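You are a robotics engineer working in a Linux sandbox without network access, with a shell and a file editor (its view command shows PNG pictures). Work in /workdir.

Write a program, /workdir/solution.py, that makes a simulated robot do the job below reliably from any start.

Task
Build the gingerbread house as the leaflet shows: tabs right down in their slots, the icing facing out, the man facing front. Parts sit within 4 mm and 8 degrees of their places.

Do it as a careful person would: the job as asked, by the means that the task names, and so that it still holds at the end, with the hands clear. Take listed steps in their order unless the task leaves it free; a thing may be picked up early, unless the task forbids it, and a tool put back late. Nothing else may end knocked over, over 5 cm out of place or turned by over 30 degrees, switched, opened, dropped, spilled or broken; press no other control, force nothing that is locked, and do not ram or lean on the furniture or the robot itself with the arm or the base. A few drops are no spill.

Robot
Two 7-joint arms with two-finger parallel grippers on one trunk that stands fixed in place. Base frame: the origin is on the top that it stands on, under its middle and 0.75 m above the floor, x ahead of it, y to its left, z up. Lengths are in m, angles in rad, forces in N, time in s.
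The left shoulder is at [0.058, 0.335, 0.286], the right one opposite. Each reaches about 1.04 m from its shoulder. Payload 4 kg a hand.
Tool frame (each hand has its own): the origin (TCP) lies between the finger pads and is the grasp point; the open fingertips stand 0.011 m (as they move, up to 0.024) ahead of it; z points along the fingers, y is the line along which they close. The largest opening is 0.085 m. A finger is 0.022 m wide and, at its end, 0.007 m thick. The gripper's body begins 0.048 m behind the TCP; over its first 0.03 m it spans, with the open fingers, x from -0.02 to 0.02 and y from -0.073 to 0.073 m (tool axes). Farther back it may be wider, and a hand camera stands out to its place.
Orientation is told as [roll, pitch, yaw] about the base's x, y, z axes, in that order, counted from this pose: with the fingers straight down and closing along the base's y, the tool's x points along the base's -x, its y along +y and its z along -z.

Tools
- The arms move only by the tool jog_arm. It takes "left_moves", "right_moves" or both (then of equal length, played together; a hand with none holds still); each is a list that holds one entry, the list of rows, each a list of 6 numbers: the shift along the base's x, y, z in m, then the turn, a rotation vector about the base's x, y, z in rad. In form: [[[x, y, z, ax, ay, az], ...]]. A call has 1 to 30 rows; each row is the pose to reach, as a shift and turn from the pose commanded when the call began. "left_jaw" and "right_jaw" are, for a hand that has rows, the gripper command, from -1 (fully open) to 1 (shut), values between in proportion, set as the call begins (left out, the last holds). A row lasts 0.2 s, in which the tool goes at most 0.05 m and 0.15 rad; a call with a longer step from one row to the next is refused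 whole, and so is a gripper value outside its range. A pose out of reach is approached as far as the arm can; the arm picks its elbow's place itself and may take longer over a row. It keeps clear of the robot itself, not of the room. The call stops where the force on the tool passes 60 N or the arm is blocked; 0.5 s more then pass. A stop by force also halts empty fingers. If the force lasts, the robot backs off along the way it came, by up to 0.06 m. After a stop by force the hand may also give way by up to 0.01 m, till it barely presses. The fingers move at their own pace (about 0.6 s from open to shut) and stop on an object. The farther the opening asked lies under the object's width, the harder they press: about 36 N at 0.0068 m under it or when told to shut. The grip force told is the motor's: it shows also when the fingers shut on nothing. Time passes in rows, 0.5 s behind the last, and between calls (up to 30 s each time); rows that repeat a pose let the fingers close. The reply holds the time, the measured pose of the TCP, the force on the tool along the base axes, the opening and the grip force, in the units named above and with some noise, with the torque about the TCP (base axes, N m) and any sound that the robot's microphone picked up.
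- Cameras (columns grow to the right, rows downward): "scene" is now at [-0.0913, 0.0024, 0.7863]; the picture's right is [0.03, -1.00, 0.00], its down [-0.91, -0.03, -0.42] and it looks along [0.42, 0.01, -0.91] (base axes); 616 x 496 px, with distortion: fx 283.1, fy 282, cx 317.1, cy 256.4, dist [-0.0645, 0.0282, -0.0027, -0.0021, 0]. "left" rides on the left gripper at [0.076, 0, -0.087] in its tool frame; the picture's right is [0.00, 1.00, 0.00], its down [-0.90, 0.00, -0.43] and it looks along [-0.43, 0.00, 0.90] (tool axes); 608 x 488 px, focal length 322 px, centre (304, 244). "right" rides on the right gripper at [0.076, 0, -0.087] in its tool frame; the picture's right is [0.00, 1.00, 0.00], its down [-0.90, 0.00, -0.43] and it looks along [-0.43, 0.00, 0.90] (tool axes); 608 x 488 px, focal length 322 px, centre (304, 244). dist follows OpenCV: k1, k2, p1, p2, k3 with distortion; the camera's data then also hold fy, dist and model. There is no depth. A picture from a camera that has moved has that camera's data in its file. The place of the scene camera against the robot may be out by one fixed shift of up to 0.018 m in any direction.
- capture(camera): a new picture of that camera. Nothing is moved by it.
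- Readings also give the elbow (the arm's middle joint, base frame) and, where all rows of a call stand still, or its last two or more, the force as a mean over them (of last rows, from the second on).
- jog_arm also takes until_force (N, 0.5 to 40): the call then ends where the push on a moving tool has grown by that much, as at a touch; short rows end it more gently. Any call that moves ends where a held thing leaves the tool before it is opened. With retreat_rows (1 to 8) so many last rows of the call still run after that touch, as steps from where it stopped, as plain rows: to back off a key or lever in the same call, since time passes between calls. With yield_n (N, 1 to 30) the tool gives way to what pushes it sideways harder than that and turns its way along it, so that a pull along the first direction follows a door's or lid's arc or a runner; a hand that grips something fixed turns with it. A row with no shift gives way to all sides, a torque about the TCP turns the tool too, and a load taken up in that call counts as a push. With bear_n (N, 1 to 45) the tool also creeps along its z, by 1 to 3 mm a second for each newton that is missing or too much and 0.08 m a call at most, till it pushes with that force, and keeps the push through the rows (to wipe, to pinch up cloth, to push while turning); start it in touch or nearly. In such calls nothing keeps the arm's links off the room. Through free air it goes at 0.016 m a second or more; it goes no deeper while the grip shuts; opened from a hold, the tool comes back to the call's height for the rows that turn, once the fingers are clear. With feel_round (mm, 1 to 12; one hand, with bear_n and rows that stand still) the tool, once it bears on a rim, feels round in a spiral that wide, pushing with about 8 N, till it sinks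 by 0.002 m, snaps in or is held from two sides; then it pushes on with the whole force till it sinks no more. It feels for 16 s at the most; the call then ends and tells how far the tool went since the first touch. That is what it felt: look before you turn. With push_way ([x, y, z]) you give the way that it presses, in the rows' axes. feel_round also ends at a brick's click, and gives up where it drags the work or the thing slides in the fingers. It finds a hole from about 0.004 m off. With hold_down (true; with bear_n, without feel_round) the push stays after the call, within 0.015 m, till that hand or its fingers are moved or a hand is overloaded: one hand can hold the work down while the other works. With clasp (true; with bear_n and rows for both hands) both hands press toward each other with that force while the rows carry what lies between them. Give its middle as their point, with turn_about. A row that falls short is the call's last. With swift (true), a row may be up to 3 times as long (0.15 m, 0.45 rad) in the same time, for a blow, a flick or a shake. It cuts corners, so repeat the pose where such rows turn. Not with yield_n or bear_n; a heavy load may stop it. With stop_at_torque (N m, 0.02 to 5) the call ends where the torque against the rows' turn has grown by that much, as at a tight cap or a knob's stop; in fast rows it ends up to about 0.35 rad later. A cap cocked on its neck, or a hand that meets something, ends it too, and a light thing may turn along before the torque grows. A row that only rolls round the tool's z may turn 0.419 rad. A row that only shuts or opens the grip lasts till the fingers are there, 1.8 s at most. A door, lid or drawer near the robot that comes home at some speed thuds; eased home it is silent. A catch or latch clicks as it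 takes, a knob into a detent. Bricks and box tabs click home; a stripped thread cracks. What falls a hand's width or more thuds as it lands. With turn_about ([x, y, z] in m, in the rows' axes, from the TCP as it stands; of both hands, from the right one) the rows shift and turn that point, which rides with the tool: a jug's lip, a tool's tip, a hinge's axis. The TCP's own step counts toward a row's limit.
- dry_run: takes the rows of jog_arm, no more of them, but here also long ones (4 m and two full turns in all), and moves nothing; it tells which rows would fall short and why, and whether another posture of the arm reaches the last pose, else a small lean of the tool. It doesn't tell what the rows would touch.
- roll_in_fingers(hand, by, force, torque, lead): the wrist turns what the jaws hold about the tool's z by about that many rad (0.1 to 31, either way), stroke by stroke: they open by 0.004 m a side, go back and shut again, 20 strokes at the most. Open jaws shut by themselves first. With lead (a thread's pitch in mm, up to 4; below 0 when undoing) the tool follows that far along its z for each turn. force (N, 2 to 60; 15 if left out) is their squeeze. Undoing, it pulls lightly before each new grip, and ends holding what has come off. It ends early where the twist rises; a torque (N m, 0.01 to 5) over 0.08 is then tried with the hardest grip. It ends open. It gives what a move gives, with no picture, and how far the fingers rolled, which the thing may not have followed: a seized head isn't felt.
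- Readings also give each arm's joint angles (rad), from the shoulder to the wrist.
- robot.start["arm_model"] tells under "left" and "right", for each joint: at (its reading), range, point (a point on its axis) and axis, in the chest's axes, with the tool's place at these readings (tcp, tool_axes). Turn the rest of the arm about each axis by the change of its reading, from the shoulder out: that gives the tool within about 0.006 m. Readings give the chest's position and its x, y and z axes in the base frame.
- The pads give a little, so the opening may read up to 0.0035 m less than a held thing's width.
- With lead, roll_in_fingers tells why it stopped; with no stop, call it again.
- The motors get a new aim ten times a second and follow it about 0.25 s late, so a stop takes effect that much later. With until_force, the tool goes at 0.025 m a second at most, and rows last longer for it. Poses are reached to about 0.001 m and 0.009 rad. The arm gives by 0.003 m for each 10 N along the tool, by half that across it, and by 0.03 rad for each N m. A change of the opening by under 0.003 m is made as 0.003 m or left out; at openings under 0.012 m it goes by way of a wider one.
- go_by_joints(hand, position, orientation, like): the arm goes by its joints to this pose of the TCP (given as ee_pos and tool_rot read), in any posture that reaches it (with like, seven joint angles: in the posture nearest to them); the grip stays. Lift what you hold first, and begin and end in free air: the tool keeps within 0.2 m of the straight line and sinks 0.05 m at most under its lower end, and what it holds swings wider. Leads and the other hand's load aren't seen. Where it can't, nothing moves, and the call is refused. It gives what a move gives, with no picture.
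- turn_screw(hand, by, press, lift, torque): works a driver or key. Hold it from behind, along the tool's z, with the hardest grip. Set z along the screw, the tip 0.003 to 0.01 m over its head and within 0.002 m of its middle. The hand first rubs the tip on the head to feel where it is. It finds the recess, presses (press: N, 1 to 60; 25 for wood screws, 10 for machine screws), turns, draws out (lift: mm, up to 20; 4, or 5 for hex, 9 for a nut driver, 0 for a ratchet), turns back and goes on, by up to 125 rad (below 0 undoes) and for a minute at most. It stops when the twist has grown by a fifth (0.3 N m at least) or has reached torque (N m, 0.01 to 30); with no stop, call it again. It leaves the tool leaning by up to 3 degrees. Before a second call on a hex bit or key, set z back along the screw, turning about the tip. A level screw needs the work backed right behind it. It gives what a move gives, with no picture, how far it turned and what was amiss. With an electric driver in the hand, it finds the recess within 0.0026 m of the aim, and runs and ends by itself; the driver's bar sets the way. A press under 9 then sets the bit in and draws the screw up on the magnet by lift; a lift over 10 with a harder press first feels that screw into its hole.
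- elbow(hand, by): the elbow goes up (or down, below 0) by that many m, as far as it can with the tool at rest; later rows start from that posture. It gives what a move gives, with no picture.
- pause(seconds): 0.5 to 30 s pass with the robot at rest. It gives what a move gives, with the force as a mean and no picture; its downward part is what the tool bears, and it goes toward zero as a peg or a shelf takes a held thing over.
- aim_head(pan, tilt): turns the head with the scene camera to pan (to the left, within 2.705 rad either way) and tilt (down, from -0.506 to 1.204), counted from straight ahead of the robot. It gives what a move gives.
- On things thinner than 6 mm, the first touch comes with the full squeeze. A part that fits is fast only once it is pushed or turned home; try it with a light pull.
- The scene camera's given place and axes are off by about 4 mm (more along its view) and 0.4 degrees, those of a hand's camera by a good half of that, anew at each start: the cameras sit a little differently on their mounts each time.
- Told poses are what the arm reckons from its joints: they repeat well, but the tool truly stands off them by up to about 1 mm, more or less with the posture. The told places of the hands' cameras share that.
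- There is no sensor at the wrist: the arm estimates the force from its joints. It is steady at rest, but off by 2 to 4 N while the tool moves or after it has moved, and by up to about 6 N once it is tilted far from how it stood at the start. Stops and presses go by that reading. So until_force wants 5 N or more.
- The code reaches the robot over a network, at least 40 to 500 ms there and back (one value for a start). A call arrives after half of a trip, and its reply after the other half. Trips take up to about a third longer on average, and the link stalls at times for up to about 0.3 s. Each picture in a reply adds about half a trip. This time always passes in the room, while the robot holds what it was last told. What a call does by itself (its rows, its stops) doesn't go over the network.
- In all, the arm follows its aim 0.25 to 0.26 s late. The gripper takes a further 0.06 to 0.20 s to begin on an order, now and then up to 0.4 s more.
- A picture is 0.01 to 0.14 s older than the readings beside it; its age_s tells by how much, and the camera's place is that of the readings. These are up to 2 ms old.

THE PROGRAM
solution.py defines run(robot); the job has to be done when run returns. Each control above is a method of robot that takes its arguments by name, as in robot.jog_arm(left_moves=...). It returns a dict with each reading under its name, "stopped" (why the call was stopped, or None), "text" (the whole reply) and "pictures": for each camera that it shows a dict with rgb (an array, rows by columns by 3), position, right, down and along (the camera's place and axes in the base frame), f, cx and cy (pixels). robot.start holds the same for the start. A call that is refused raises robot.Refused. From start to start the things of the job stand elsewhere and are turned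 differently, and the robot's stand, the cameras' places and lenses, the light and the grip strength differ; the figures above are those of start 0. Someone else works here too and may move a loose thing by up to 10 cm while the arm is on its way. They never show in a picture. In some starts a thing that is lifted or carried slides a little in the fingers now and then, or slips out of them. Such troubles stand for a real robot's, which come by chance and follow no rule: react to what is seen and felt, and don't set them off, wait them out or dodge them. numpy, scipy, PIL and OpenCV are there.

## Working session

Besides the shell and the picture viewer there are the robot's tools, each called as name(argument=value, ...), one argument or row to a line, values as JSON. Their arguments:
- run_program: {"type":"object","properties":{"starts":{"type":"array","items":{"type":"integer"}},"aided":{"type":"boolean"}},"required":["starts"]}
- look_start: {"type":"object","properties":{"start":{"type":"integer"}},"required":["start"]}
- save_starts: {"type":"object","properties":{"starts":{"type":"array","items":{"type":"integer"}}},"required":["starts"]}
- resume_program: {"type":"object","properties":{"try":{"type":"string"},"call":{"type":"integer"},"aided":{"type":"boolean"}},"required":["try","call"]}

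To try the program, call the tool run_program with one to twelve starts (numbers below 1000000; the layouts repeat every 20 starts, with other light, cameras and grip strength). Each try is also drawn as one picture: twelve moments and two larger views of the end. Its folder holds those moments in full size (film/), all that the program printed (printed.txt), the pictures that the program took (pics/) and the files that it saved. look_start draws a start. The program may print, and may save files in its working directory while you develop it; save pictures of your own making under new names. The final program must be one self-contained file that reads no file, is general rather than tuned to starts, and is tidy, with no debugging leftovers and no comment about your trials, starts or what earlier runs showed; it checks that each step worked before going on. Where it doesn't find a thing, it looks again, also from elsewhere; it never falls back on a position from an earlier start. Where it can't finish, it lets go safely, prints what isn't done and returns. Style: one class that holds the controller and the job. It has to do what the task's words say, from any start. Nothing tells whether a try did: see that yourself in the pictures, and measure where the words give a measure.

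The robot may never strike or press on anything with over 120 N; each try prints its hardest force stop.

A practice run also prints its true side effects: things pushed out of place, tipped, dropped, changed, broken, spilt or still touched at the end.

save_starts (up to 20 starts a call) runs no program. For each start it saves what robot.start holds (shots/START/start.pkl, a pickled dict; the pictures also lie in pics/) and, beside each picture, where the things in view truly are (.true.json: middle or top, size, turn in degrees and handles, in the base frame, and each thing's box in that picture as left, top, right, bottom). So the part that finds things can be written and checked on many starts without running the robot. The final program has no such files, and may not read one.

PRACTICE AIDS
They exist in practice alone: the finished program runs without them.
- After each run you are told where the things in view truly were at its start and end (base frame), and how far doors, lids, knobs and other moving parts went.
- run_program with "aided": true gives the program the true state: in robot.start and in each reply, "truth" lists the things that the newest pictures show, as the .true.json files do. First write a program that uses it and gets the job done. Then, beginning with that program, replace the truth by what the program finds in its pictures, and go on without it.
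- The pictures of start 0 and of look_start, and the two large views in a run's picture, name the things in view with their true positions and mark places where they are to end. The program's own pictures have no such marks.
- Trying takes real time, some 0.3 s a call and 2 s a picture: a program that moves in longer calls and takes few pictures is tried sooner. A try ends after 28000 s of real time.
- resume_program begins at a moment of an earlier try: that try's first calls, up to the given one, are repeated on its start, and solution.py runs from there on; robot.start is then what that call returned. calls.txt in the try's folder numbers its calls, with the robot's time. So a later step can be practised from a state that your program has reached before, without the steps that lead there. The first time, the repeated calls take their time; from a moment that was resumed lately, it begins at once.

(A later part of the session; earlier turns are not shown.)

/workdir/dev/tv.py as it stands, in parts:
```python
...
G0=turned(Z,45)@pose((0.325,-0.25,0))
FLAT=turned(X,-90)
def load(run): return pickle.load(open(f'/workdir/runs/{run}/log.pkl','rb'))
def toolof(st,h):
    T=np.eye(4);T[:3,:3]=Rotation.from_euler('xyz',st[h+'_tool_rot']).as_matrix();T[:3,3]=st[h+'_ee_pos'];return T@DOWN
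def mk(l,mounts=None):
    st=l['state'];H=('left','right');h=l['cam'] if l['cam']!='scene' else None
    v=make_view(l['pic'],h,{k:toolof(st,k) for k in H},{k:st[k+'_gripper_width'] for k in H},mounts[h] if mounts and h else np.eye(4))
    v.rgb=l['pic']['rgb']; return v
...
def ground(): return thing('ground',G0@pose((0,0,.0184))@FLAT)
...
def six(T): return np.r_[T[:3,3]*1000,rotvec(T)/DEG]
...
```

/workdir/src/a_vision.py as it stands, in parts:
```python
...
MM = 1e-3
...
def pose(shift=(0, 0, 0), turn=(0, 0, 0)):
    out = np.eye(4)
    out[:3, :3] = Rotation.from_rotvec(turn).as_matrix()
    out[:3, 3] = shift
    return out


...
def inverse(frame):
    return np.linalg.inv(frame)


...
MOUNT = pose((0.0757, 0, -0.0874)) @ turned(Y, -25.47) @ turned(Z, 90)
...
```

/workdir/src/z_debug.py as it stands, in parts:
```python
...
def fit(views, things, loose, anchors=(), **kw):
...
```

```bash
cd /workdir; cat dev/tv.py; cat runs/009_start108/printed.txt | cut -c1-220
```

```text
import sys,pickle,time; sys.path.insert(0,'/workdir/src')
from a_vision import *
np.set_printoptions(precision=2,suppress=True,linewidth=200)
KIT=kit()
G0=turned(Z,45)@pose((0.325,-0.25,0))
FLAT=turned(X,-90)
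def load(run): return pickle.load(open(f'/workdir/runs/{run}/log.pkl','rb'))
def toolof(st,h):
    T=np.eye(4);T[:3,:3]=Rotation.from_euler('xyz',st[h+'_tool_rot']).as_matrix();T[:3,3]=st[h+'_ee_pos'];return T@DOWN
def mk(l,mounts=None):
    st=l['state'];H=('left','right');h=l['cam'] if l['cam']!='scene' else None
    v=make_view(l['pic'],h,{k:toolof(st,k) for k in H},{k:st[k+'_gripper_width'] for k in H},mounts[h] if mounts and h else np.eye(4))
    v.rgb=l['pic']['rgb']; return v
def thing(name,p): return Record(name=name,shape=KIT[name],pose=p)
def ground(): return thing('ground',G0@pose((0,0,.0184))@FLAT)
def at(u,v,z=.0124,yaw=0): return G0@pose((u,v,z))@turned(Z,yaw)
def nominal(): return [thing(n,at(u,v,.0124,y)) for n,u,v,y in [('door gable',-.24,-.035,0),('window gable',-.24,.09,0),('wall',.23,-.015,0),('wall',.23,.09,0),('fir',-.28,-.15,0),('fir',.28,-.14,0),('man',-.195,-.15,0),('roof',-.38,.025,90),('roof',.365,.025,-90),('lollipop',.195,-.14,0),('lollipop',.36,-.14,0)]]
def six(T): return np.r_[T[:3,3]*1000,rotvec(T)/DEG]
def overlay(v,things,show=None,sc=2,crop=None):
    im=cv2.resize(v.rgb[:,:,::-1],None,fx=sc,fy=sc,interpolation=cv2.INTER_CUBIC)
    m=cv2.resize((~v.clear).astype(np.uint8),None,fx=sc,fy=sc,interpolation=cv2.INTER_NEAREST)>0
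    im[m]=(im[m]*0.7+np.array([70,0,0])).astype(np.uint8); pts=[]
    for t in show or things:
        if t.pose is None: continue
        e=visible_edges(v,t,things)
        if not len(e): continue
        f,tr,P,n=measure_edges(v,inverse(v.camera)@t.pose,e,2)
        uv=project(v.lens,P); pts.append(uv)
        for p,a,b in zip(uv,f,tr):
            c=(0,255,0) if b>.15 and abs(a)<.5 else (0,255,255) if b>.15 and abs(a)<1 else (255,0,255) if b>.15 else (255,255,0)
            cv2.circle(im,tuple(np.round(((p+.5)*sc-.5)*16).astype(int)),16 if sc<4 else 22,c,-1,cv2.LINE_AA,4)
    if crop and pts:
        p=np.vstack(pts);lo=np.maximum(p.min(0)-crop,0)*sc;hi=(p.max(0)+crop)*sc
        im=im[int(lo[1]):int(hi[1]),int(lo[0]):int(hi[0])]
    return im[::-1,::-1].copy()
def tile(ims,out,W=1900):
    rows=[[]];w=0
    for i in ims:
        if w+i.shape[1]>W and rows[-1]: rows.append([]);w=0
        rows[-1].append(i);w+=i.shape[1]
    R=[]
    for r in rows:
        H=max(i.shape[0] for i in r); R.append(np.hstack([np.pad(i,((0,H-i.shape[0]),(0,2),(0,0))) for i in r]))
    Wm=max(r.shape[1] for r in R)
    cv2.imwrite(out,np.vstack([np.pad(r,((0,2),(0,Wm-r.shape[1]),(0,0))) for r in R]))
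1 1.4 jog 3  [425.2 175.7 300.2] F [0.9, -1.8, -1.5] w 0.0853 0.0  left joints allow a turn about the tool's z of: [1.396, -5.76] right joints allow a turn about the tool's z of: [0.873, -6.283]
2 2.8 aim 0  [425.2 175.8 300. ] F [0.7, -1.7, -1.5] w 0.0853 0.1  jL [-0.2  0.3 -0.9  1.6  0.3  1.3  2.5] jR [ 0.7  0.4  1.1  1.5 -0.4  1.4 -2.7]
4 11.6 go_ 0  [412.1  48.1 257.9] F [1.1, -0.1, 0.7] w 0.0853 0.1  jL [ 0.7  0.4 -0.   1.5  0.   1.2  0. ] jR [ 0.7  0.4  1.1  1.5 -0.4  1.4 -2.7]
  fit 0 [1] ground m 0.97/826 moved [-0.83  0.81  0.26  0.16  0.16  0.22] at [400.73  52.1   17.19 -84.89 -34.83  35.26]
  fit 1 [1] ground m 0.56/476 moved [ 0.86  0.73 -0.29 -0.09  0.14 -0.15] at [ 400.69   52.09   17.27  -41.85  101.02 -100.96]
6 19.2 go_ 0  [  4.4 -10.2 234.8] F [1.2, -0.2, 0.8] w 0.0853 0.0  jL [ 0.7  0.4 -0.   1.5  0.   1.2  0. ] jR [-0.   0.6 -0.1  1.1  0.1  1.4 -0.7]
7 22.7 jog 13  [100.3 -10.4 200. ] F [0.8, -0.4, 2.7] w 0.0853 0.0  left joints allow a turn about the tool's z of: [2.269, -5.76] right joints allow a turn about the tool's z of: [1.571, -4.887] jL [ 0.3  0.5 -0.3  1.5 
10 27.1 jog 13  [ -0.1  40.3 239.8] F [1.5, -0.8, -1.2] w 0.0853 0.1  left joints allow a turn about the tool's z of: [4.014, -3.316] right joints allow a turn about the tool's z of: [2.094, -4.887] jL [ 0.6  0.3 -0.1  1
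13 32.0 jog 13  [-100.5   19.8  220.5] F [2.0, 0.8, -0.6] w 0.0853 0.2  left joints allow a turn about the tool's z of: [5.585, -1.745] right joints allow a turn about the tool's z of: [2.269, -4.014] jL [ 1.   0.3  0.1 
  fit 2 [1, 2, 3, 4, 5, 6, 7] ground m 0.77/4142 moved [ 2.96 -1.75 -2.65 -0.09 -0.61 -0.04] at [  2.96  -2.65  -4.25 -90.09  -0.51   0.45]
  fit 3 [1, 2, 3, 4, 5, 6, 7] door gable m 0.75/1061 moved [ 0.38  1.19 -0.07  0.19 -0.36 -0.07] at [-239.62  -34.81  -12.07    0.19   -0.36   -0.07]
search door gable 0.68 1.54
  fit 4 [1, 2, 3, 4, 5, 6, 7] window gable m 0.72/1380 moved [ 1.06 -2.29  1.5   0.13 -0.22 -0.41] at [-238.94   89.71  -10.5     0.13   -0.22   -0.41]
search window gable 0.41 1.63
  fit 5 [1, 2, 3, 4, 5, 6, 7] roof m 0.51/745 moved [-0.22 -1.47  1.74  0.26 -0.39 -0.57] at [366.53  24.22 -10.26  -0.1   -0.51 -90.57]
search roof 0.47 2.65
  fit 6 [1, 2, 3, 4, 5, 6, 7] roof m 0.52/648 moved [ 0.17  3.3  -2.52 -0.23  0.74  0.7 ] at [-379.3    24.17  -14.52   -0.76    0.4    90.7 ]
search roof 0.39 2.37
  fit 7 [1, 2, 3, 4, 5, 6, 7] wall m 0.70/668 moved [-1.57 -2.3   0.3   1.18 -0.11  0.6 ] at [230.43 -14.3  -11.7    1.18  -0.11   0.6 ]
search wall 0.62 1.02
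  fit 8 [1, 2, 3, 4, 5, 6, 7] wall m 0.59/798 moved [-1.38 -0.02  2.    3.34 -0.48  0.25] at [230.62  91.98 -10.     3.34  -0.48   0.25]
search wall 0.42 1.04
  fit 9 [1, 2, 3, 4, 5, 6, 7] fir m 0.53/211 moved [-0.55  3.39 -1.07  0.5   0.53 -3.17] at [-280.55 -148.61  -13.07    0.5     0.53   -3.17]
search fir 0.31 0.92
  fit 10 [1, 2, 3, 4, 5, 6, 7] fir m 0.48/142 moved [ 1.4   1.57 -0.21  0.47  0.25  2.9 ] at [ 281.4  -138.43  -12.21    0.47    0.25    2.9 ]
search fir 0.3 0.92
  fit 11 [1, 2, 3, 4, 5, 6, 7] man m 0.54/323 moved [-3.1   2.14 -1.49  0.06  0.56 -0.14] at [-195.1  -149.86  -13.49    0.06    0.56   -0.14]
search man 0.54 0.73
  fit 12 [1, 2, 3, 4, 5, 6, 7] lollipop m 0.24/32 moved [-0.22  0.12 -0.03 -0.   -0.02  0.02] at [ 359.88 -140.22  -12.03    0.01   -0.02   90.02]
search lollipop 0.42 0.25
  fit 13 [1, 2, 3, 4, 5, 6, 7] lollipop m 0.21/79 moved [ 0.24  1.81 -0.18  0.38  0.13  3.8 ] at [ 192.24 -142.19  -12.18    0.38    0.13    3.8 ]
search lollipop 0.37 0.25
  fit 14 [1, 2, 3, 4, 5, 6, 7] candy stick m 0.12/150 moved [ 2.04  0.41  0.11 -0.01  0.56  0.82] at [   2.04 -163.59  -11.89   -0.01    0.56    0.82]
search candy stick 0.23 0.25
===== window gable call 15
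plan window gable [  0.    0.  121.5   0.    0.    0. ] gaps [39.5 55.1]
16 52.9 jog 30  [-239.4   89.9  165.7] F [0.0, -1.4, 0.4] w 0.0223 0.0  left joints allow a turn about the tool's z of: [3.142, -4.887] right joints allow a turn about the tool's z of: [2.618, -4.189] jL [ 0.8  0.4 -0.6 
  fit 15 [8] window gable m 0.79/125 moved [ 2.31  2.08 -0.1  -0.02  0.17  0.52] at [-236.62   91.77  -10.58    0.11   -0.05    0.11]
18 54.9 jog 3  [-237.2   91.1  139.2] F [1.2, 0.2, -0.3] w 0.0223 0.0  left joints allow a turn about the tool's z of: [3.142, -4.887]
19 57.2 jog 7 U [-236.3   92.2  110.4] F [2.3, -1.4, -0.2] w 0.0223 0.0  left joints allow a turn about the tool's z of: [3.142, -4.887]
20 59.0 jog 2  [-236.3   91.9  110.6] F [2.2, -2.7, -0.2] w 0.0081 3.4  left joints allow a turn about the tool's z of: [3.142, -4.887]
21 60.6 jog 4  [-236.3   91.8  130.6] F [1.9, 0.8, -2.5] w 0.0077 2.8  left joints allow a turn about the tool's z of: [3.142, -4.887]
22 68.2 jog 30  [ -0.4  72.1 131.4] F [-0.5, -1.7, -1.8] w 0.0081 3.3  left joints allow a turn about the tool's z of: [5.76, -2.967] right joints allow a turn about the tool's z of: [1.92, -5.061] jL [ 0.8  0.3  0.2  2.
23 70.0 jog 1  [ -0.5  72.  131.9] F [-0.7, -1.6, -1.4] w 0.0081 2.9  left joints allow a turn about the tool's z of: [5.76, -2.967] right joints allow a turn about the tool's z of: [1.92, -5.061]
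  cams 16 [-0.26 -1.79  0.01  0.08 -0.06 -0.08] [-0.98  0.48  0.13 -0.03  0.02 -0.03]
  fit 17 [9, 10] window gable m 0.55/173 moved [ 0.07  0.17 -1.23 -0.02  0.14 -0.07] off [ 0.41 -2.5  19.08 -0.41  0.11 -0.03]
26 72.5 jog 2  [  0.   70.3 127.6] F [1.0, -1.3, -0.3] w 0.0077 3.4  left joints allow a turn about the tool's z of: [5.76, -2.793]
27 73.8 jog 2  [  0.   70.1 127.2] F [0.5, -0.5, 0.5] w 0.0077 2.9  left joints allow a turn about the tool's z of: [5.76, -2.793]
28 75.0 jog 2  [ -0.2  70.8 128.1] F [-0.9, 0.0, 0.0] w 0.0077 2.9  left joints allow a turn about the tool's z of: [5.76, -2.793]
29 76.2 jog 2  [  0.   70.3 127.9] F [0.0, -0.2, -1.2] w 0.0077 3.1  left joints allow a turn about the tool's z of: [5.76, -2.793]
  cams 18 [-0.08 -2.14 -0.18  0.08 -0.07 -0.12] [-1.32  0.58  0.24 -0.03  0.02 -0.03]
  fit 19 [11, 12] window gable m 0.59/185 moved [ 0.15 -0.02  0.05 -0.15 -0.19 -0.08] off [-0.1  -0.5  15.31 -0.28 -0.08  0.22]
32 79.8 jog 8 U [  0.2  70.8 114.4] F [1.8, -0.6, 3.4] w 0.0077 2.8  left joints allow a turn about the tool's z of: [5.76, -2.793]
  cams 20 [-0.09 -2.1   0.09  0.07 -0.05 -0.07] [-1.43  0.58  0.06 -0.03 -0.   -0.03]
  fit 21 [13, 14] window gable m 0.67/183 moved [-0.37  0.44  0.28  0.12  0.31  0.15] off [-0.45 -0.54  1.81 -0.15  0.13 -0.07]
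35 82.5 jog 2  [  0.   70.9 113.2] F [1.9, -0.4, -0.7] w 0.0127 0.0  left joints allow a turn about the tool's z of: [5.76, -2.793]
36 84.5 jog 6  [  0.1  71.  173.3] F [0.8, -1.6, 1.1] w 0.0127 0.0  left joints allow a turn about the tool's z of: [5.76, -2.967]
  fit 22 [15, 16] window gable m 0.65/289 moved [-0.54  0.1   1.85  0.23  0.16  0.02] off [-0.54  0.1   1.85  0.23  0.16  0.02]
  TRUTH window gable [ 2.47 -0.94  1.33] -135.0 0 [0.016, 0.144]
===== door gable call 38
plan door gable [  0.    0.  121.5   0.    0.    0. ] gaps [39.5 44.4]
39 92.4 jog 30  [-231.8  -31.6  164.4] F [2.5, 0.1, 0.3] w 0.0217 0.1  left joints allow a turn about the tool's z of: [2.793, -4.887] right joints allow a turn about the tool's z of: [2.618, -4.189] jL [ 0.9  0.6 -0.5  
40 93.9 jog 3  [-240.3  -35.1  164.6] F [0.5, 0.1, 1.1] w 0.0217 0.0  left joints allow a turn about the tool's z of: [2.618, -5.061] right joints allow a turn about the tool's z of: [2.618, -4.189]
  fit 23 [17] door gable m 0.66/110 moved [2.54 1.76 0.   0.06 0.18 0.19] at [-237.08  -33.05  -12.04    0.25   -0.18    0.12]
42 95.8 jog 3  [-237.1  -33.8  137. ] F [0.2, -1.3, 2.4] w 0.0217 0.0  left joints allow a turn about the tool's z of: [2.618, -4.887]
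43 98.0 jog 7 U [-237.6  -33.6  110. ] F [3.3, -2.0, 3.4] w 0.0217 0.0  left joints allow a turn about the tool's z of: [2.618, -4.887]
44 99.4 jog 2  [-237.5  -33.5  109.9] F [3.3, -1.9, 3.4] w 0.0081 1.5  left joints allow a turn about the tool's z of: [2.618, -4.887]
45 100.6 jog 2  [-237.5  -33.5  109.9] F [3.4, -1.8, 3.5] w 0.0081 2.3  left joints allow a turn about the tool's z of: [2.618, -4.887]
46 102.0 jog 2  [-237.6  -33.6  109.9] F [3.3, -2.0, 3.3] w 0.0059 25.8  left joints allow a turn about the tool's z of: [2.618, -4.887]
47 103.6 jog 4  [-238.   -33.8  129.9] F [2.9, -0.8, -2.2] w 0.0059 25.4  left joints allow a turn about the tool's z of: [2.618, -4.887]
48 106.9 jog 11  [ -0.7 -28.1 132.7] F [2.2, -1.3, -0.1] w 0.0059 25.8  left joints allow a turn about the tool's z of: [2.269, -5.76] right joints allow a turn about the tool's z of: [2.094, -4.887] jL [ 0.3  0.6 -0.5  
  cams 24 [ 3.3   0.49  0.1  -0.    0.12 -0.06] [-0.44  0.2   0.51 -0.01  0.01 -0.02]
  fit 25 [18, 19] door gable m 0.64/337 moved [ 0.64  1.18 -0.34  0.41 -0.28 -0.05] off [-3.43  2.02 19.87  0.62 -0.18  0.06]
51 109.3 jog 2  [  3.5 -28.2 127.7] F [2.1, -1.0, 0.7] w 0.0059 26.4  left joints allow a turn about the tool's z of: [2.269, -5.76]
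52 110.6 jog 2  [  2.9 -29.  128. ] F [2.8, -0.8, 0.8] w 0.0059 26.4  left joints allow a turn about the tool's z of: [2.269, -5.76]
53 111.9 jog 2  [  3.3 -28.6 127.2] F [4.0, -0.3, -0.1] w 0.0059 25.5  left joints allow a turn about the tool's z of: [2.269, -5.76]
54 113.1 jog 2  [  2.6 -29.2 128.3] F [4.1, 0.1, -0.1] w 0.0059 25.8  left joints allow a turn about the tool's z of: [2.269, -5.76]
  cams 26 [ 3.39  0.35  0.23  0.    0.12 -0.06] [-0.45  0.25  0.57 -0.02  0.   -0.02]
  fit 27 [20, 21] door gable m 0.70/366 moved [-0.09  0.52  0.03  0.03  0.01 -0.12] off [-0.9  -0.55 15.37 -0.21  0.11  0.06]
57 117.3 jog 8 U [  3.  -29.3 114.2] F [2.4, -0.9, 3.6] w 0.0059 25.7 stopped in row 8 (left hand): the force on the tool changed by as much as was asked; the commanded pose now lies on the row's line, as far along as th
  cams 28 [ 3.11  0.35  0.2   0.    0.09 -0.03] [-0.49  0.27  0.53 -0.02 -0.01 -0.02]
  fit 29 [22, 23] door gable m 0.70/318 moved [-0.12  0.04  0.22 -0.01 -0.04  0.26] off [ 0.7   0.02  1.51  0.07 -0.41  0.29]
60 120.0 jog 2  [  3.  -29.3 114.1] F [2.8, -0.9, 2.2] w 0.0127 0.0  left joints allow a turn about the tool's z of: [2.269, -5.585]
61 122.0 jog 6  [  2.8 -29.3 174.5] F [0.8, 0.4, 1.0] w 0.0127 0.1  left joints allow a turn about the tool's z of: [2.269, -5.76]
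  fit 30 [24, 25] door gable m 0.64/436 moved [ 0.66 -0.28  1.23 -0.18 -0.27  0.34] off [ 0.66 -0.28  1.23 -0.18 -0.27  0.34]
  TRUTH door gable [ 1.67 -2.76  1.47] 46.0 0 [0.016, 0.144]
===== wall call 63
plan wall [  0.    0.   69.5   0.    0.  180. ] gaps [36.   12.83]
64 129.9 jog 30  [230.6 -16.2 164.1] F [0.5, -0.6, -0.4] w 0.022 0.0  left joints allow a turn about the tool's z of: [4.712, -2.618] right joints allow a turn about the tool's z of: [2.618, -4.189] jL [ 0.4  0.6  0.3  1
65 131.3 jog 3  [229.8 -17.1 112.4] F [2.4, -1.5, -0.6] w 0.022 0.0  left joints allow a turn about the tool's z of: [4.887, -2.793] right joints allow a turn about the tool's z of: [2.618, -4.189]
  fit 31 [26] wall m 0.94/100 moved [-0.88 -4.03 -0.11 -0.82 -0.04 -0.49] at [229.59 -18.35 -11.9    0.36  -0.15   0.1 ]
67 133.2 jog 3  [229.6 -18.4  85.6] F [0.7, 1.4, 2.2] w 0.022 0.0  left joints allow a turn about the tool's z of: [4.887, -2.793]
68 135.5 jog 7 U [229.2 -19.2  57.9] F [0.2, -1.0, 0.8] w 0.022 0.0  left joints allow a turn about the tool's z of: [4.887, -2.793]
69 136.9 jog 2  [229.2 -19.   57.8] F [0.0, -1.1, 0.6] w 0.0071 26.0  left joints allow a turn about the tool's z of: [4.887, -2.793]
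70 138.5 jog 4  [228.5 -18.9  78.1] F [2.5, -1.3, -1.0] w 0.0071 26.4  left joints allow a turn about the tool's z of: [4.887, -2.793]
71 142.8 jog 17  [-159.2   21.9  144.2] F [0.6, -2.1, 0.5] w 0.0071 26.7  left joints allow a turn about the tool's z of: [5.934, -2.094] right joints allow a turn about the tool's z of: [2.443, -5.061] jL [ 1.1  0.4  0.
  cams 32 [ 0.13 -0.95 -0.16  0.04  0.   -0.04] [-0.45  0.38 -0.22 -0.03 -0.01 -0.04]
  fit 33 [27, 28] wall m 0.74/262 moved [-0.79 -0.01  0.71  0.08  1.09  0.25] at [-159.87   22.83   67.35    0.04    1.28    0.42]
74 148.1 jog 17  [-53.   23.5 153.2] F [2.0, -1.9, 1.3] w 0.0071 27.1  left joints allow a turn about the tool's z of: [4.189, -4.189] right joints allow a turn about the tool's z of: [2.094, -5.236] jL [ 0.6  0.4 -0.2  
75 149.3 jog 2  [-51.9  22.  151.4] F [2.1, -0.9, -0.1] w 0.0071 26.5  left joints allow a turn about the tool's z of: [4.189, -4.189]
76 150.6 jog 2  [-51.9  23.5 152.7] F [1.5, -1.7, 0.0] w 0.0071 26.8  left joints allow a turn about the tool's z of: [4.189, -4.189]
77 151.8 jog 2  [-52.   23.5 152.5] F [1.5, -1.7, 0.0] w 0.0071 26.4  left joints allow a turn about the tool's z of: [4.189, -4.189]
78 155.6 jog 15 U [-52.2  22.9  86.8] F [-0.2, -0.3, -0.1] w 0.0071 26.5  left joints allow a turn about the tool's z of: [4.189, -4.189] jL [ 0.6  0.5 -0.2  1.9  0.1  0.7 -0.1] jR [ 0.   0.8 -0.4  1.2 -0.2  1.5 -1.2]
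  cams 34 [ 1.49  0.34 -0.51 -0.02  0.04 -0.03] [-0.73  0.39  0.15 -0.03 -0.02 -0.02]
  fit 35 [29, 30] wall m 0.45/36 moved [ 0.03 -0.12 -0.05 -0.02 -0.08  0.02] off [ 1.6  -2.58 19.84 -0.64 -0.15  0.17]
81 157.8 jog 2  [-50.5  24.7  81.8] F [0.6, -2.2, -0.1] w 0.0071 25.8  left joints allow a turn about the tool's z of: [4.189, -4.189]
82 159.1 jog 2  [-50.3  23.4  82.5] F [2.3, -1.7, -1.1] w 0.0071 26.4  left joints allow a turn about the tool's z of: [4.189, -4.189]
83 160.3 jog 2  [-50.7  24.6  82.2] F [2.1, -1.3, -0.8] w 0.0071 26.6  left joints allow a turn about the tool's z of: [4.189, -4.189]
84 161.6 jog 2  [-50.5  24.6  81.8] F [2.4, -1.4, 0.4] w 0.0071 27.0  left joints allow a turn about the tool's z of: [4.189, -4.189]
  cams 36 [ 1.23  0.28 -0.29 -0.03  0.04 -0.05] [-0.74  0.38  0.19 -0.03 -0.02 -0.03]
  fit 37 [31, 32] wall m 0.59/38 moved [-0.06 -0.05 -0.02 -0.01 -0.01  0.02] off [-1.15 -0.15 14.56 -0.08  0.35  0.28]
87 164.8 jog 7 U [-50.3  23.5  67.6] F [1.8, -1.9, 3.6] w 0.0071 26.5  left joints allow a turn about the tool's z of: [4.189, -4.189]
  cams 38 [ 1.4   0.36 -0.65 -0.02  0.03 -0.07] [-0.87  0.39  0.04 -0.03 -0.03 -0.03]
  fit 39 [33, 34] wall m 0.54/19 moved [ 0.12 -0.05 -0.07  0.   -0.05  0.01] off [ 1.2  -0.05  0.68 -0.08 -0.44 -0.27]
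90 167.4 jog 2  [-50.5  23.6  66.6] F [2.4, -1.0, 0.7] w 0.0133 0.1  left joints allow a turn about the tool's z of: [4.189, -4.189]
91 169.5 jog 6  [-49.8  25.4 126.9] F [1.2, -1.8, -0.3] w 0.0133 0.2  left joints allow a turn about the tool's z of: [4.189, -4.189]
92 173.3 jog 15  [-100.3   22.2  169.9] F [1.9, -1.7, -1.6] w 0.0133 0.2  left joints allow a turn about the tool's z of: [2.967, -5.411] jL [ 0.5  0.5 -0.6  1.7  0.3  1.   1. ] jR [ 0.   0.8 -0.4  1.2 -0.2  1.5 -1.2]
  fit 40 [35, 36] wall m 0.73/199 moved [ 0.46  1.41 -1.16  1.54 -0.08  0.08] off [ 0.46  1.41 -1.16  1.54 -0.08  0.08]
  TRUTH gingerbread wall [ 0.15 -0.78  0.88] -45.0 0 [0.016, 0.078]
===== wall call 94
plan wall [ 0.   0.  69.5  0.   0.   0. ] gaps [36.   12.92]
95 178.4 jog 15  [229.4  84.6 113.6] F [1.6, -0.3, 1.7] w 0.0223 0.1  left joints allow a turn about the tool's z of: [1.92, -6.283] right joints allow a turn about the tool's z of: [2.618, -4.189] jL [-0.2  0.6 -0.5  1.
  fit 41 [37] wall m 0.65/74 moved [ 2.2  -1.26  0.13 -0.11  0.05  0.09] at [232.82  90.72  -9.92   3.22  -0.42   0.34]
97 180.3 jog 3  [232.7  85.3  87.7] F [1.9, -0.7, 0.6] w 0.0223 0.0  left joints allow a turn about the tool's z of: [1.745, -6.283]
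98 182.6 jog 7 U [231.6  86.7  60. ] F [2.1, -1.4, -0.3] w 0.0223 0.1  left joints allow a turn about the tool's z of: [1.745, -6.283]
99 184.2 jog 2  [231.6  86.5  60.4] F [2.2, -2.2, -0.7] w 0.0084 4.2  left joints allow a turn about the tool's z of: [1.745, -6.283]
100 185.8 jog 4  [231.5  86.6  80.3] F [-0.5, -2.5, 0.4] w 0.0081 2.7  left joints allow a turn about the tool's z of: [1.745, -6.283]
101 188.8 jog 11  [159.1  22.2 145.5] F [0.3, -1.4, 0.0] w 0.0081 3.4  left joints allow a turn about the tool's z of: [1.92, -6.109] right joints allow a turn about the tool's z of: [1.745, -5.411] jL [-0.   0.6 -0.6  1
  cams 42 [-1.49  1.33 -0.1  -0.05 -0.05  0.02] [ 0.17  0.78 -0.68 -0.09  0.04  0.02]
  fit 43 [38, 39] wall m 0.74/243 moved [-0.5   0.65 -0.42  0.06  0.31  0.13] at [156.57  24.69  72.7    0.43   0.51  -0.07]
104 194.2 jog 17  [ 52.   23.8 147.3] F [2.0, -0.4, -0.9] w 0.0081 2.7  left joints allow a turn about the tool's z of: [3.84, -4.363] right joints allow a turn about the tool's z of: [1.92, -5.061] jL [ 0.4  0.4 -0.2  1
105 195.4 jog 2  [ 54.   24.3 147.5] F [2.8, -0.6, -0.6] w 0.0081 2.9  left joints allow a turn about the tool's z of: [3.84, -4.363]
106 196.6 jog 2  [ 51.8  23.9 147.3] F [2.2, -1.4, 0.4] w 0.0081 2.6  left joints allow a turn about the tool's z of: [3.84, -4.363]
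107 197.9 jog 2  [ 53.1  24.  147. ] F [1.6, -0.8, 0.5] w 0.0081 2.7  left joints allow a turn about the tool's z of: [3.84, -4.363]
108 201.5 jog 14 U [52.8 23.8 83.7] F [2.1, -0.9, -0.5] w 0.0081 3.3  left joints allow a turn about the tool's z of: [3.84, -4.363] jL [ 0.5  0.5 -0.1  1.8  0.1  0.8  0.1] jR [ 0.1  0.9 -0.4  1.  -0.3  1.5 -1.4]
  cams 44 [ 0.74  0.49  0.16 -0.01  0.02 -0.06] [-0.78  0.44  0.36 -0.01 -0.01  0.01]
  fit 45 [40, 41] wall m 0.32/25 moved [ 0.01  0.41  0.    0.04 -0.   -0.19] off [-2.22 -0.52 20.23 -0.08 -0.07 -0.18]
111 203.8 jog 2  [52.2 25.2 78.8] F [3.8, -1.7, 2.3] w 0.0081 3.3  left joints allow a turn about the tool's z of: [3.84, -4.363]
112 205.0 jog 2  [52.7 27.  78. ] F [4.1, -2.6, 1.6] w 0.0081 3.4  left joints allow a turn about the tool's z of: [3.84, -4.363]
113 206.2 jog 2  [52.3 26.1 78.4] F [2.6, -1.9, 0.1] w 0.0081 3.4  left joints allow a turn about the tool's z of: [3.84, -4.363]
114 207.4 jog 2  [52.5 26.2 78.5] F [2.3, -1.8, 0.3] w 0.0081 2.7  left joints allow a turn about the tool's z of: [3.84, -4.363]
  cams 46 [ 0.93  0.66  0.14 -0.03 -0.   -0.  ] [-0.72  0.4   0.31 -0.01 -0.01  0.01]
  fit 47 [42, 43] wall m 0.40/33 moved [-0.   -0.15  0.   -0.08  0.    0.03] off [ 0.22  0.12 15.04  0.03 -0.26 -0.09]
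117 210.5 jog 8 U [52.  26.8 63.1] F [1.9, -2.4, 1.8] w 0.0081 4.0 stopped in row 7 (left hand): the held thing left the tool; the commanded pose is now the measured one left joints allow a turn about the tool's z of: [3
  cams 48 [ 0.87  0.63 -0.03 -0.    0.01 -0.  ] [-0.69  0.4   0.35 -0.01 -0.    0.02]
  fit 49 [44, 45] wall m 0.62/30 moved [-0.01  0.1   0.   -0.01  0.    0.14] off [ 0.59  0.24 -0.18 -0.3  -0.01  0.05]
120 212.9 jog 2  [51.9 26.8 62.9] F [1.6, -2.2, 0.6] w 0.0124 0.2  left joints allow a turn about the tool's z of: [3.84, -4.363]
121 214.9 jog 6  [ 51.4  27.1 124.2] F [1.0, -2.0, 0.3] w 0.0124 0.0  left joints allow a turn about the tool's z of: [3.84, -4.363]
122 218.7 jog 15  [100.1  21.4 169.3] F [1.0, -2.7, 1.2] w 0.0124 0.1  left joints allow a turn about the tool's z of: [5.236, -2.967] jL [ 0.6  0.4  0.2  1.7 -0.1  1.  -1. ] jR [ 0.1  0.9 -0.4  1.  -0.3  1.5 -1.4]
  fit 50 [46, 47] wall m 0.17/42 moved [ 0.93  0.07  1.64  1.43  0.98 -0.32] off [ 0.93  0.07  1.64  1.43  0.98 -0.32]
  TRUTH gingerbread wall [ 3.51  6.2  18.21] 135.0 75 [0.012, 0.115]
===== roof call 124
plan roof [ 8.   0.  87.5  0.   0.   0. ] gaps [39.5  22.38]
125 224.3 jog 19  [-380.5   34.   127.6] F [0.7, -1.1, -0.2] w 0.0217 0.0  left joints allow a turn about the tool's z of: [0.349, -2.793] right joints allow a turn about the tool's z of: [2.618, -4.189] jL [ 1.3  0.7 -0
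  fit 51 [48] roof m 0.43/46 moved [-0.   -0.05 -0.06 -0.    0.04 -0.24] at [-379.25   24.17  -14.57   -0.79    0.42   90.46]
127 226.2 jog 3  [-379.7   33.9  101.1] F [0.6, 0.2, 3.0] w 0.0217 0.0  left joints allow a turn about the tool's z of: [0.524, -2.793]
128 228.4 jog 7 U [-379.1   33.    72.1] F [0.6, -0.8, 1.2] w 0.0217 0.1  left joints allow a turn about the tool's z of: [0.698, -2.793]
129 229.8 jog 2  [-379.1   33.    72.2] F [0.5, -0.7, 1.3] w 0.0071 0.3  left joints allow a turn about the tool's z of: [0.698, -2.793]
130 231.1 jog 2  [-379.1   33.    72.2] F [0.6, -0.7, 1.1] w 0.0071 0.0  left joints allow a turn about the tool's z of: [0.698, -2.793]
131 232.5 jog 2  [-379.2   33.    72.1] F [0.3, -0.5, 1.0] w 0.0056 28.5  left joints allow a turn about the tool's z of: [0.698, -2.793]
132 234.1 jog 4  [-379.    33.5   92.7] F [0.9, -3.7, -1.1] w 0.0056 28.4  left joints allow a turn about the tool's z of: [0.698, -2.793]
133 236.1 jog 21  [-228.9   31.3  225.7] F [2.5, -2.3, 0.5] w 0.0065 0.0 stopped in row 7 (left hand): the held thing left the tool; the commanded pose is now the measured one left joints allow a turn about the tool's z 
Traceback (most recent call last):
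  File "solution.py", line 987, in run
    _B.build()
    ~~~~~~~~^^
  File "solution.py", line 917, in build
    self.set_down(part, goal)
    ~~~~~~~~~~~~~^^^^^^^^^^^^
  File "solution.py", line 873, in set_down
    self.travel(left, [self.tool["right"]] * max(len(left) - len(right) + 2, 0) + right)
    ~~~~~~~~~~~^^^^^^^^^^^^^^^^^^^^^^^^^^^^^^^^^^^^^^^^^^^^^^^^^^^^^^^^^^^^^^^^^^^^^^^^^
  File "solution.py", line 604, in travel
    raise RuntimeError("a move through free air did not arrive")
RuntimeError: a move through free air did not arrive
```

View /workdir/start0/pics/000_scene.png

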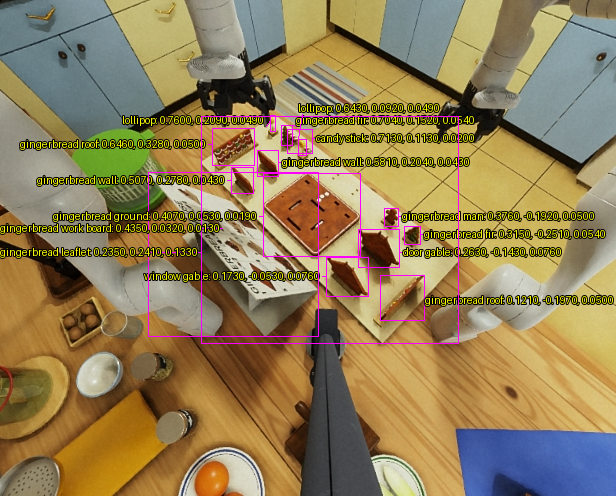

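```bash
cd /workdir/dev; cat > t3.py <<'E'
from tv import *
for run in ('009_start108','009_start107'):
    L=load(run); 
    idx=[i for i,l in enumerate(L) if l['tag']=='' and l['cam']!='scene']
    F=pickle.load(open(f'/workdir/runs/{run}/fits.pkl','rb'))
    print(run,idx)
    tr=[t for t in L[1]['truth'] if 'ground' in t['name']][0]; print(tr)
    views=[mk(L[i]) for i in idx]
    g=ground()
    if '107' in run: g.pose=G0@pose((0.05,0,0.0184))@FLAT
    true=g.pose.copy()
    g.pose=g.pose@pose((0.003,0.002,-0.002))
    mounts={h:np.eye(4) for h in ('left','right')}
    for it in range(5):
        for v in views: v.camera=v.tool@mounts[v.hand]@MOUNT
        spread=np.array([3*MM,2*MM,3*MM,1e-3,.02,1e-3])
        fit(views,[g],[(g,g.pose,spread)],mounts=mounts,reach=9 if it<2 else 4)
        print(it,'m %.2f'%g.match,'g',six(inverse(G0)@g.pose@inverse(FLAT))-six(inverse(G0)@true@inverse(FLAT)),'L',six(mounts['left']),'R',six(mounts['right']))
    for v in views: print('   ',v.hand,six(inverse(v.tool)@v.camera@inverse(mounts[v.hand]@MOUNT)))
E
python3 t3.py
```

```text
009_start108 [1, 2, 3, 4, 5, 6, 7]
{'name': 'gingerbread ground', 'centre': [0.407, 0.053, 0.019], 'size': [0.25, 0.2, 0.014], 'yaw': 45.0, 'tilt': 0, 'foot_top_z': [0.012, 0.026]}
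0 m 0.46 g [ 2.   -0.53 -1.44 -0.07 -0.06 -0.12] L [ 6.01 -7.92 -4.65 -0.84 -0.71  0.11] R [ 3.91 -1.03  3.5   0.18 -0.34  0.18]
1 m 0.84 g [ 0.55 -0.42 -0.46 -0.03 -0.04 -0.02] L [ 3.83 -3.82 -0.76  0.18  0.11 -0.06] R [4.76 0.2  0.26 0.24 0.08 0.09]
2 m 0.84 g [ 0.47 -0.41 -0.41 -0.02 -0.05  0.02] L [ 3.41 -3.19 -0.75  0.31  0.21 -0.1 ] R [4.74 0.24 0.14 0.23 0.1  0.06]
3 m 0.84 g [ 0.45 -0.4  -0.36 -0.02 -0.06  0.03] L [ 3.37 -3.09 -0.81  0.33  0.22 -0.11] R [4.73 0.22 0.1  0.23 0.09 0.05]
4 m 0.84 g [ 0.45 -0.4  -0.31 -0.02 -0.06  0.03] L [ 3.38 -3.06 -0.86  0.34  0.21 -0.11] R [4.72 0.23 0.07 0.23 0.09 0.04]
    left [ 0.08 -0.3  -0.14  0.02  0.01 -0.03]
    left [-0.    0.08 -0.02  0.   -0.   -0.02]
    right [ 0.01 -0.34 -0.08  0.03 -0.   -0.01]
    left [-0.14  0.3   0.04 -0.04 -0.02  0.03]
    right [-0.08  0.14  0.02 -0.    0.02 -0.  ]
    left [ 0.06 -0.07  0.11  0.01  0.01  0.02]
    right [ 0.06  0.2   0.06 -0.02 -0.02  0.01]
009_start107 [1, 2, 3, 4, 5]
{'name': 'gingerbread ground', 'centre': [0.442, 0.088, 0.019], 'size': [0.25, 0.2, 0.014], 'yaw': 45.0, 'tilt': 0, 'foot_top_z': [0.012, 0.026]}
0 m 0.65 g [-0.01 -1.15 -0.58 -0.06 -0.06  0.09] L [  3.48 -10.16  -1.55  -1.66  -0.64  -0.18] R [ 1.88 -0.28  3.72 -0.15 -0.13 -0.1 ]
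1 m 0.73 g [-0.2  -1.25  0.35 -0.06 -0.02  0.14] L [ 0.49 -8.19  1.9  -1.02  0.17 -0.16] R [ 0.57 -0.01  2.86 -0.13  0.07 -0.13]
2 m 0.89 g [ 0.14 -0.54  0.82 -0.04  0.01  0.09] L [-0.04 -4.24  3.23  0.    0.13 -0.19] R [-0.29 -0.01  2.86 -0.12  0.08 -0.08]
3 m 0.89 g [ 0.1  -0.45  0.84 -0.03  0.01  0.1 ] L [-0.09 -3.73  3.21  0.11  0.13 -0.2 ] R [-0.32 -0.02  2.91 -0.13  0.08 -0.08]
4 m 0.88 g [ 0.08 -0.44  0.85 -0.01  0.01  0.11] L [-0.06 -3.66  3.18  0.12  0.12 -0.21] R [-0.29 -0.05  2.92 -0.14  0.07 -0.09]
    left [-0.09  0.06  0.03 -0.01 -0.01  0.  ]
    left [ 0.    0.04  0.17  0.   -0.01 -0.01]
    right [ 0.   -0.06 -0.01  0.   -0.01 -0.  ]
    left [ 0.09 -0.1  -0.2   0.01  0.02  0.  ]
    right [-0.    0.06  0.01 -0.    0.01  0.  ]
```

```bash
cd /workdir/dev; cat > t4.py <<'E'
from tv import *
def told(p,st,h):
    c=pose(p['position']); c[:3,:3]=np.array([p[a] for a in ('right','down','along')]).T
    return six(inverse(toolof(st,h))@c@inverse(MOUNT))
for run in ('009_start108','009_start107'):
    L=load(run)
    for l in L[1:8]: print(l['cam'],told(l['pic'],l['state'],l['cam']),l['pic']['f'],l['pic']['cx'],l['pic']['cy'],l['pic'].get('dist'))
for s in range(20):
    st=pickle.load(open(f'/workdir/shots/{s}/start.pkl','rb'))
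    print(s,*[told(st['pictures'][h],st,h) for h in ('left','right')],[st['pictures'][h]['f'] for h in ('left','right')],st['pictures']['left']['rgb'].shape)
E
python3 t4.py
```

```text
left [ 0.3   0.31 -0.09  0.09 -0.08 -0.11] 321.8 304.0 244.0 None
left [ 0.65 -0.01 -0.09 -0.05 -0.07 -0.1 ] 321.8 304.0 244.0 None
right [-0.48  0.17  0.67 -0.08 -0.12 -0.04] 321.8 304.0 244.0 None
left [ 0.4   0.7  -0.25  0.04 -0.16  0.02] 321.8 304.0 244.0 None
right [-0.71  0.26  0.23 -0.   -0.09 -0.07] 321.8 304.0 244.0 None
left [-0.21  0.46  0.11  0.11  0.03  0.02] 321.8 304.0 244.0 None
right [-0.64 -0.13  0.27  0.05 -0.09 -0.07] 321.8 304.0 244.0 None
left [ 0.51 -0.09  0.03  0.05  0.01  0.05] 321.8 304.0 244.0 None
left [-0.07 -0.88  0.04  0.02 -0.12  0.  ] 321.8 304.0 244.0 None
right [-0.37  0.33  0.22  0.09 -0.04 -0.02] 321.8 304.0 244.0 None
left [ 0.87 -0.64 -0.53  0.03  0.02  0.04] 321.8 304.0 244.0 None
right [-0.75  0.25  0.1   0.14 -0.01  0.01] 321.8 304.0 244.0 None
0 [-0.37 -0.24  0.13  0.02  0.07  0.02] [ 0.79 -0.24  0.21  0.03  0.04 -0.03] [321.8, 321.8] (488, 608, 3)
1 [-0.08 -0.83  0.23  0.1  -0.05  0.11] [ 0.27  0.19  0.28 -0.01 -0.02  0.09] [321.8, 321.8] (488, 608, 3)
2 [-0.11  1.08  0.2   0.03 -0.    0.05] [-0.21 -0.52  0.18  0.04 -0.01  0.05] [321.8, 321.8] (488, 608, 3)
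3 [-0.34  0.53 -0.14  0.11 -0.03 -0.08] [-0.09 -0.44  0.03  0.13 -0.13 -0.04] [321.8, 321.8] (488, 608, 3)
4 [ 0.79 -0.55  0.31 -0.01  0.04 -0.01] [-0.54  0.39  0.08  0.09 -0.02 -0.02] [321.8, 321.8] (488, 608, 3)
5 [ 0.44 -0.13  0.03  0.02 -0.02  0.02] [-0.4   0.37  0.3  -0.05  0.   -0.07] [321.8, 321.8] (488, 608, 3)
6 [-0.09 -0.62 -0.12 -0.03  0.02 -0.01] [0.51 0.27 0.31 0.04 0.12 0.06] [321.8, 321.8] (488, 608, 3)
7 [ 0.58 -0.56 -0.01 -0.13  0.03 -0.01] [-0.28  0.84  0.3  -0.07  0.01 -0.03] [321.8, 321.8] (488, 608, 3)
8 [-0.08 -0.85  0.23  0.01 -0.05 -0.12] [-0.01  0.84  0.01  0.01 -0.07 -0.13] [321.8, 321.8] (488, 608, 3)
9 [-0.19  0.82  0.18 -0.06 -0.05 -0.07] [ 0.18 -0.23  0.19  0.    0.03 -0.08] [321.8, 321.8] (488, 608, 3)
10 [ 0.52 -0.23  0.13  0.03 -0.05 -0.01] [-0.42  0.19 -0.07  0.07  0.02 -0.02] [321.8, 321.8] (488, 608, 3)
11 [-0.53 -0.24  0.4  -0.05 -0.03 -0.14] [ 0.25  0.72 -0.23 -0.08  0.02 -0.07] [321.8, 321.8] (488, 608, 3)
12 [ 0.79  0.51 -0.   -0.13 -0.   -0.01] [-0.37 -0.27  0.13 -0.08  0.02 -0.01] [321.8, 321.8] (488, 608, 3)
13 [-0.6   0.35  0.31  0.08 -0.07 -0.05] [ 0.21 -0.6   0.14  0.07 -0.05 -0.  ] [321.8, 321.8] (488, 608, 3)
14 [-0.21  0.52  2.68 -0.    0.06  0.02] [-0.28 -0.05  0.2  -0.02  0.12  0.11] [321.8, 321.8] (488, 608, 3)
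15 [-0.37  0.66  0.03 -0.04  0.02 -0.01] [ 0.19 -0.53  0.48 -0.05  0.06  0.  ] [321.8, 321.8] (488, 608, 3)
16 [ 0.6   0.4  -0.16 -0.01 -0.13 -0.03] [-0.79  0.2  -0.06 -0.06 -0.05  0.04] [321.8, 321.8] (488, 608, 3)
17 [ 0.78  0.51  0.19 -0.05 -0.08  0.04] [-1.   -0.18  0.11  0.02 -0.07  0.04] [321.8, 321.8] (488, 608, 3)
18 [ 0.64 -0.1   0.36 -0.02 -0.03  0.02] [-0.45  0.46 -0.04 -0.02  0.01  0.09] [321.8, 321.8] (488, 608, 3)
19 [-0.47  0.05  0.33  0.02 -0.05 -0.04] [ 0.31 -0.44  0.1   0.15 -0.04 -0.09] [321.8, 321.8] (488, 608, 3)
```

```bash
cd /workdir; ls runs/009_start108; sed -n 24,32p runs/009_start108/calls.txt | cut -c1-600; sed -n 1,200p runs/009_start108/printed.txt | grep -n "stopped in" | cut -c1-600
```

```text
calls.txt
film
film.png
fits.pkl
log.pkl
pics
printed.txt
solution.py
24 70.4 s capture
25 70.9 s capture
26 72.5 s jog_arm
27 73.8 s jog_arm
28 75.0 s jog_arm
29 76.2 s jog_arm
30 76.6 s capture
31 77.1 s capture
32 79.8 s jog_arm
80:57 117.3 jog 8 U [  3.  -29.3 114.2] F [2.4, -0.9, 3.6] w 0.0059 25.7 stopped in row 8 (left hand): the force on the tool changed by as much as was asked; the commanded pose now lies on the row's line, as far along as the tool got left joints allow a turn about the tool's z of: [2.269, -5.585] stopped in row 8 (left hand): the force on the tool changed by as much as was asked; the commanded pose now lies on the row's line, as far along as the tool got
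144:117 210.5 jog 8 U [52.  26.8 63.1] F [1.9, -2.4, 1.8] w 0.0081 4.0 stopped in row 7 (left hand): the held thing left the tool; the commanded pose is now the measured one left joints allow a turn about the tool's z of: [3.84, -4.363] stopped in row 7 (left hand): the held thing left the tool; the commanded pose is now the measured one
162:133 236.1 jog 21  [-228.9   31.3  225.7] F [2.5, -2.3, 0.5] w 0.0065 0.0 stopped in row 7 (left hand): the held thing left the tool; the commanded pose is now the measured one left joints allow a turn about the tool's z of: [4.189, -3.665] right joints allow a turn about the tool's z of: [2.618, -4.189] heard: thud stopped in row 7 (left hand): the held thing left the tool; the commanded pose is now the measured one jL [ 1.   0.4 -0.3  1.6  0.1  1.2 -0.3] jR [-0.1  0.7 -0.3  1.1  0.2  1.4 -0.7]
```

```bash
cd /workdir; python3 - <<'E'
import json,glob
for f in sorted(glob.glob('shots/0/pics/*scene.true.json')):
    d=json.load(open(f))
    d=d if isinstance(d,list) else d.get('things',d)
    for t in d: print({k:v for k,v in t.items() if k not in('box',)})
E
ls runs; ls dev
```

```text
{'name': 'door gable', 'centre': [0.263, -0.143, 0.076], 'size': [0.149, 0.011, 0.128], 'yaw': 45.0, 'tilt': 0, 'foot_top_z': [0.012, 0.141]}
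{'name': 'window gable', 'centre': [0.173, -0.053, 0.076], 'size': [0.149, 0.008, 0.128], 'yaw': 45.0, 'tilt': 0, 'foot_top_z': [0.012, 0.141]}
{'name': 'gingerbread wall', 'centre': [0.581, 0.204, 0.043], 'size': [0.09, 0.011, 0.062], 'yaw': 45.0, 'tilt': 0, 'foot_top_z': [0.012, 0.075]}
{'name': 'gingerbread wall', 'centre': [0.507, 0.278, 0.043], 'size': [0.09, 0.011, 0.062], 'yaw': 45.0, 'tilt': 0, 'foot_top_z': [0.012, 0.075]}
{'name': 'gingerbread fir', 'centre': [0.315, -0.251, 0.054], 'size': [0.052, 0.008, 0.084], 'yaw': 45.0, 'tilt': 0, 'foot_top_z': [0.012, 0.097]}
{'name': 'gingerbread fir', 'centre': [0.704, 0.152, 0.054], 'size': [0.052, 0.008, 0.084], 'yaw': 45.0, 'tilt': 0, 'foot_top_z': [0.012, 0.097]}
{'name': 'gingerbread man', 'centre': [0.376, -0.192, 0.05], 'size': [0.044, 0.011, 0.076], 'yaw': 45.0, 'tilt': 0, 'foot_top_z': [0.012, 0.088]}
{'name': 'gingerbread roof', 'centre': [0.121, -0.197, 0.05], 'size': [0.15, 0.01, 0.076], 'yaw': 135.0, 'tilt': 0, 'foot_top_z': [0.012, 0.088]}
{'name': 'gingerbread roof', 'centre': [0.646, 0.328, 0.05], 'size': [0.15, 0.01, 0.076], 'yaw': -45.0, 'tilt': 0, 'foot_top_z': [0.012, 0.088]}
{'name': 'candy stick', 'centre': [0.713, 0.113, 0.02], 'size': [0.14, 0.016, 0.016], 'yaw': 42.0, 'tilt': 13, 'foot_top_z': [0.01, 0.029]}
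{'name': 'lollipop', 'centre': [0.643, 0.092, 0.049], 'size': [0.028, 0.01, 0.074], 'yaw': 45.0, 'tilt': 0, 'foot_top_z': [0.012, 0.086]}
{'name': 'lollipop', 'centre': [0.76, 0.209, 0.049], 'size': [0.028, 0.01, 0.074], 'yaw': 45.0, 'tilt': 0, 'foot_top_z': [0.012, 0.086]}
{'name': 'gingerbread leaflet', 'centre': [0.235, 0.241, 0.133], 'size': [0.42, 0.193, 0.265], 'yaw': 45.0, 'tilt': 0, 'foot_top_z': [0.0, 0.265]}
{'name': 'gingerbread ground', 'centre': [0.407, 0.053, 0.019], 'size': [0.25, 0.2, 0.014], 'yaw': 45.0, 'tilt': 0, 'foot_top_z': [0.012, 0.026]}
{'name': 'gingerbread work board', 'centre': [0.435, 0.032, 0.013], 'size': [0.86, 0.35, 0.026], 'yaw': 45.0, 'tilt': 0, 'foot_top_z': [0.0, 0.026]}
002_start8
003_start8
004_start8
005_start8
006_start10
006_start12
006_start8
007_start8
008_start8
009_start107
009_start108
cal0.py
fit0.py
lib0.py
mont.py
shape1.py
shape2.py
sol.py
t1.py
t2.py
t3.py
t4.py
tv.py
vis.py
```

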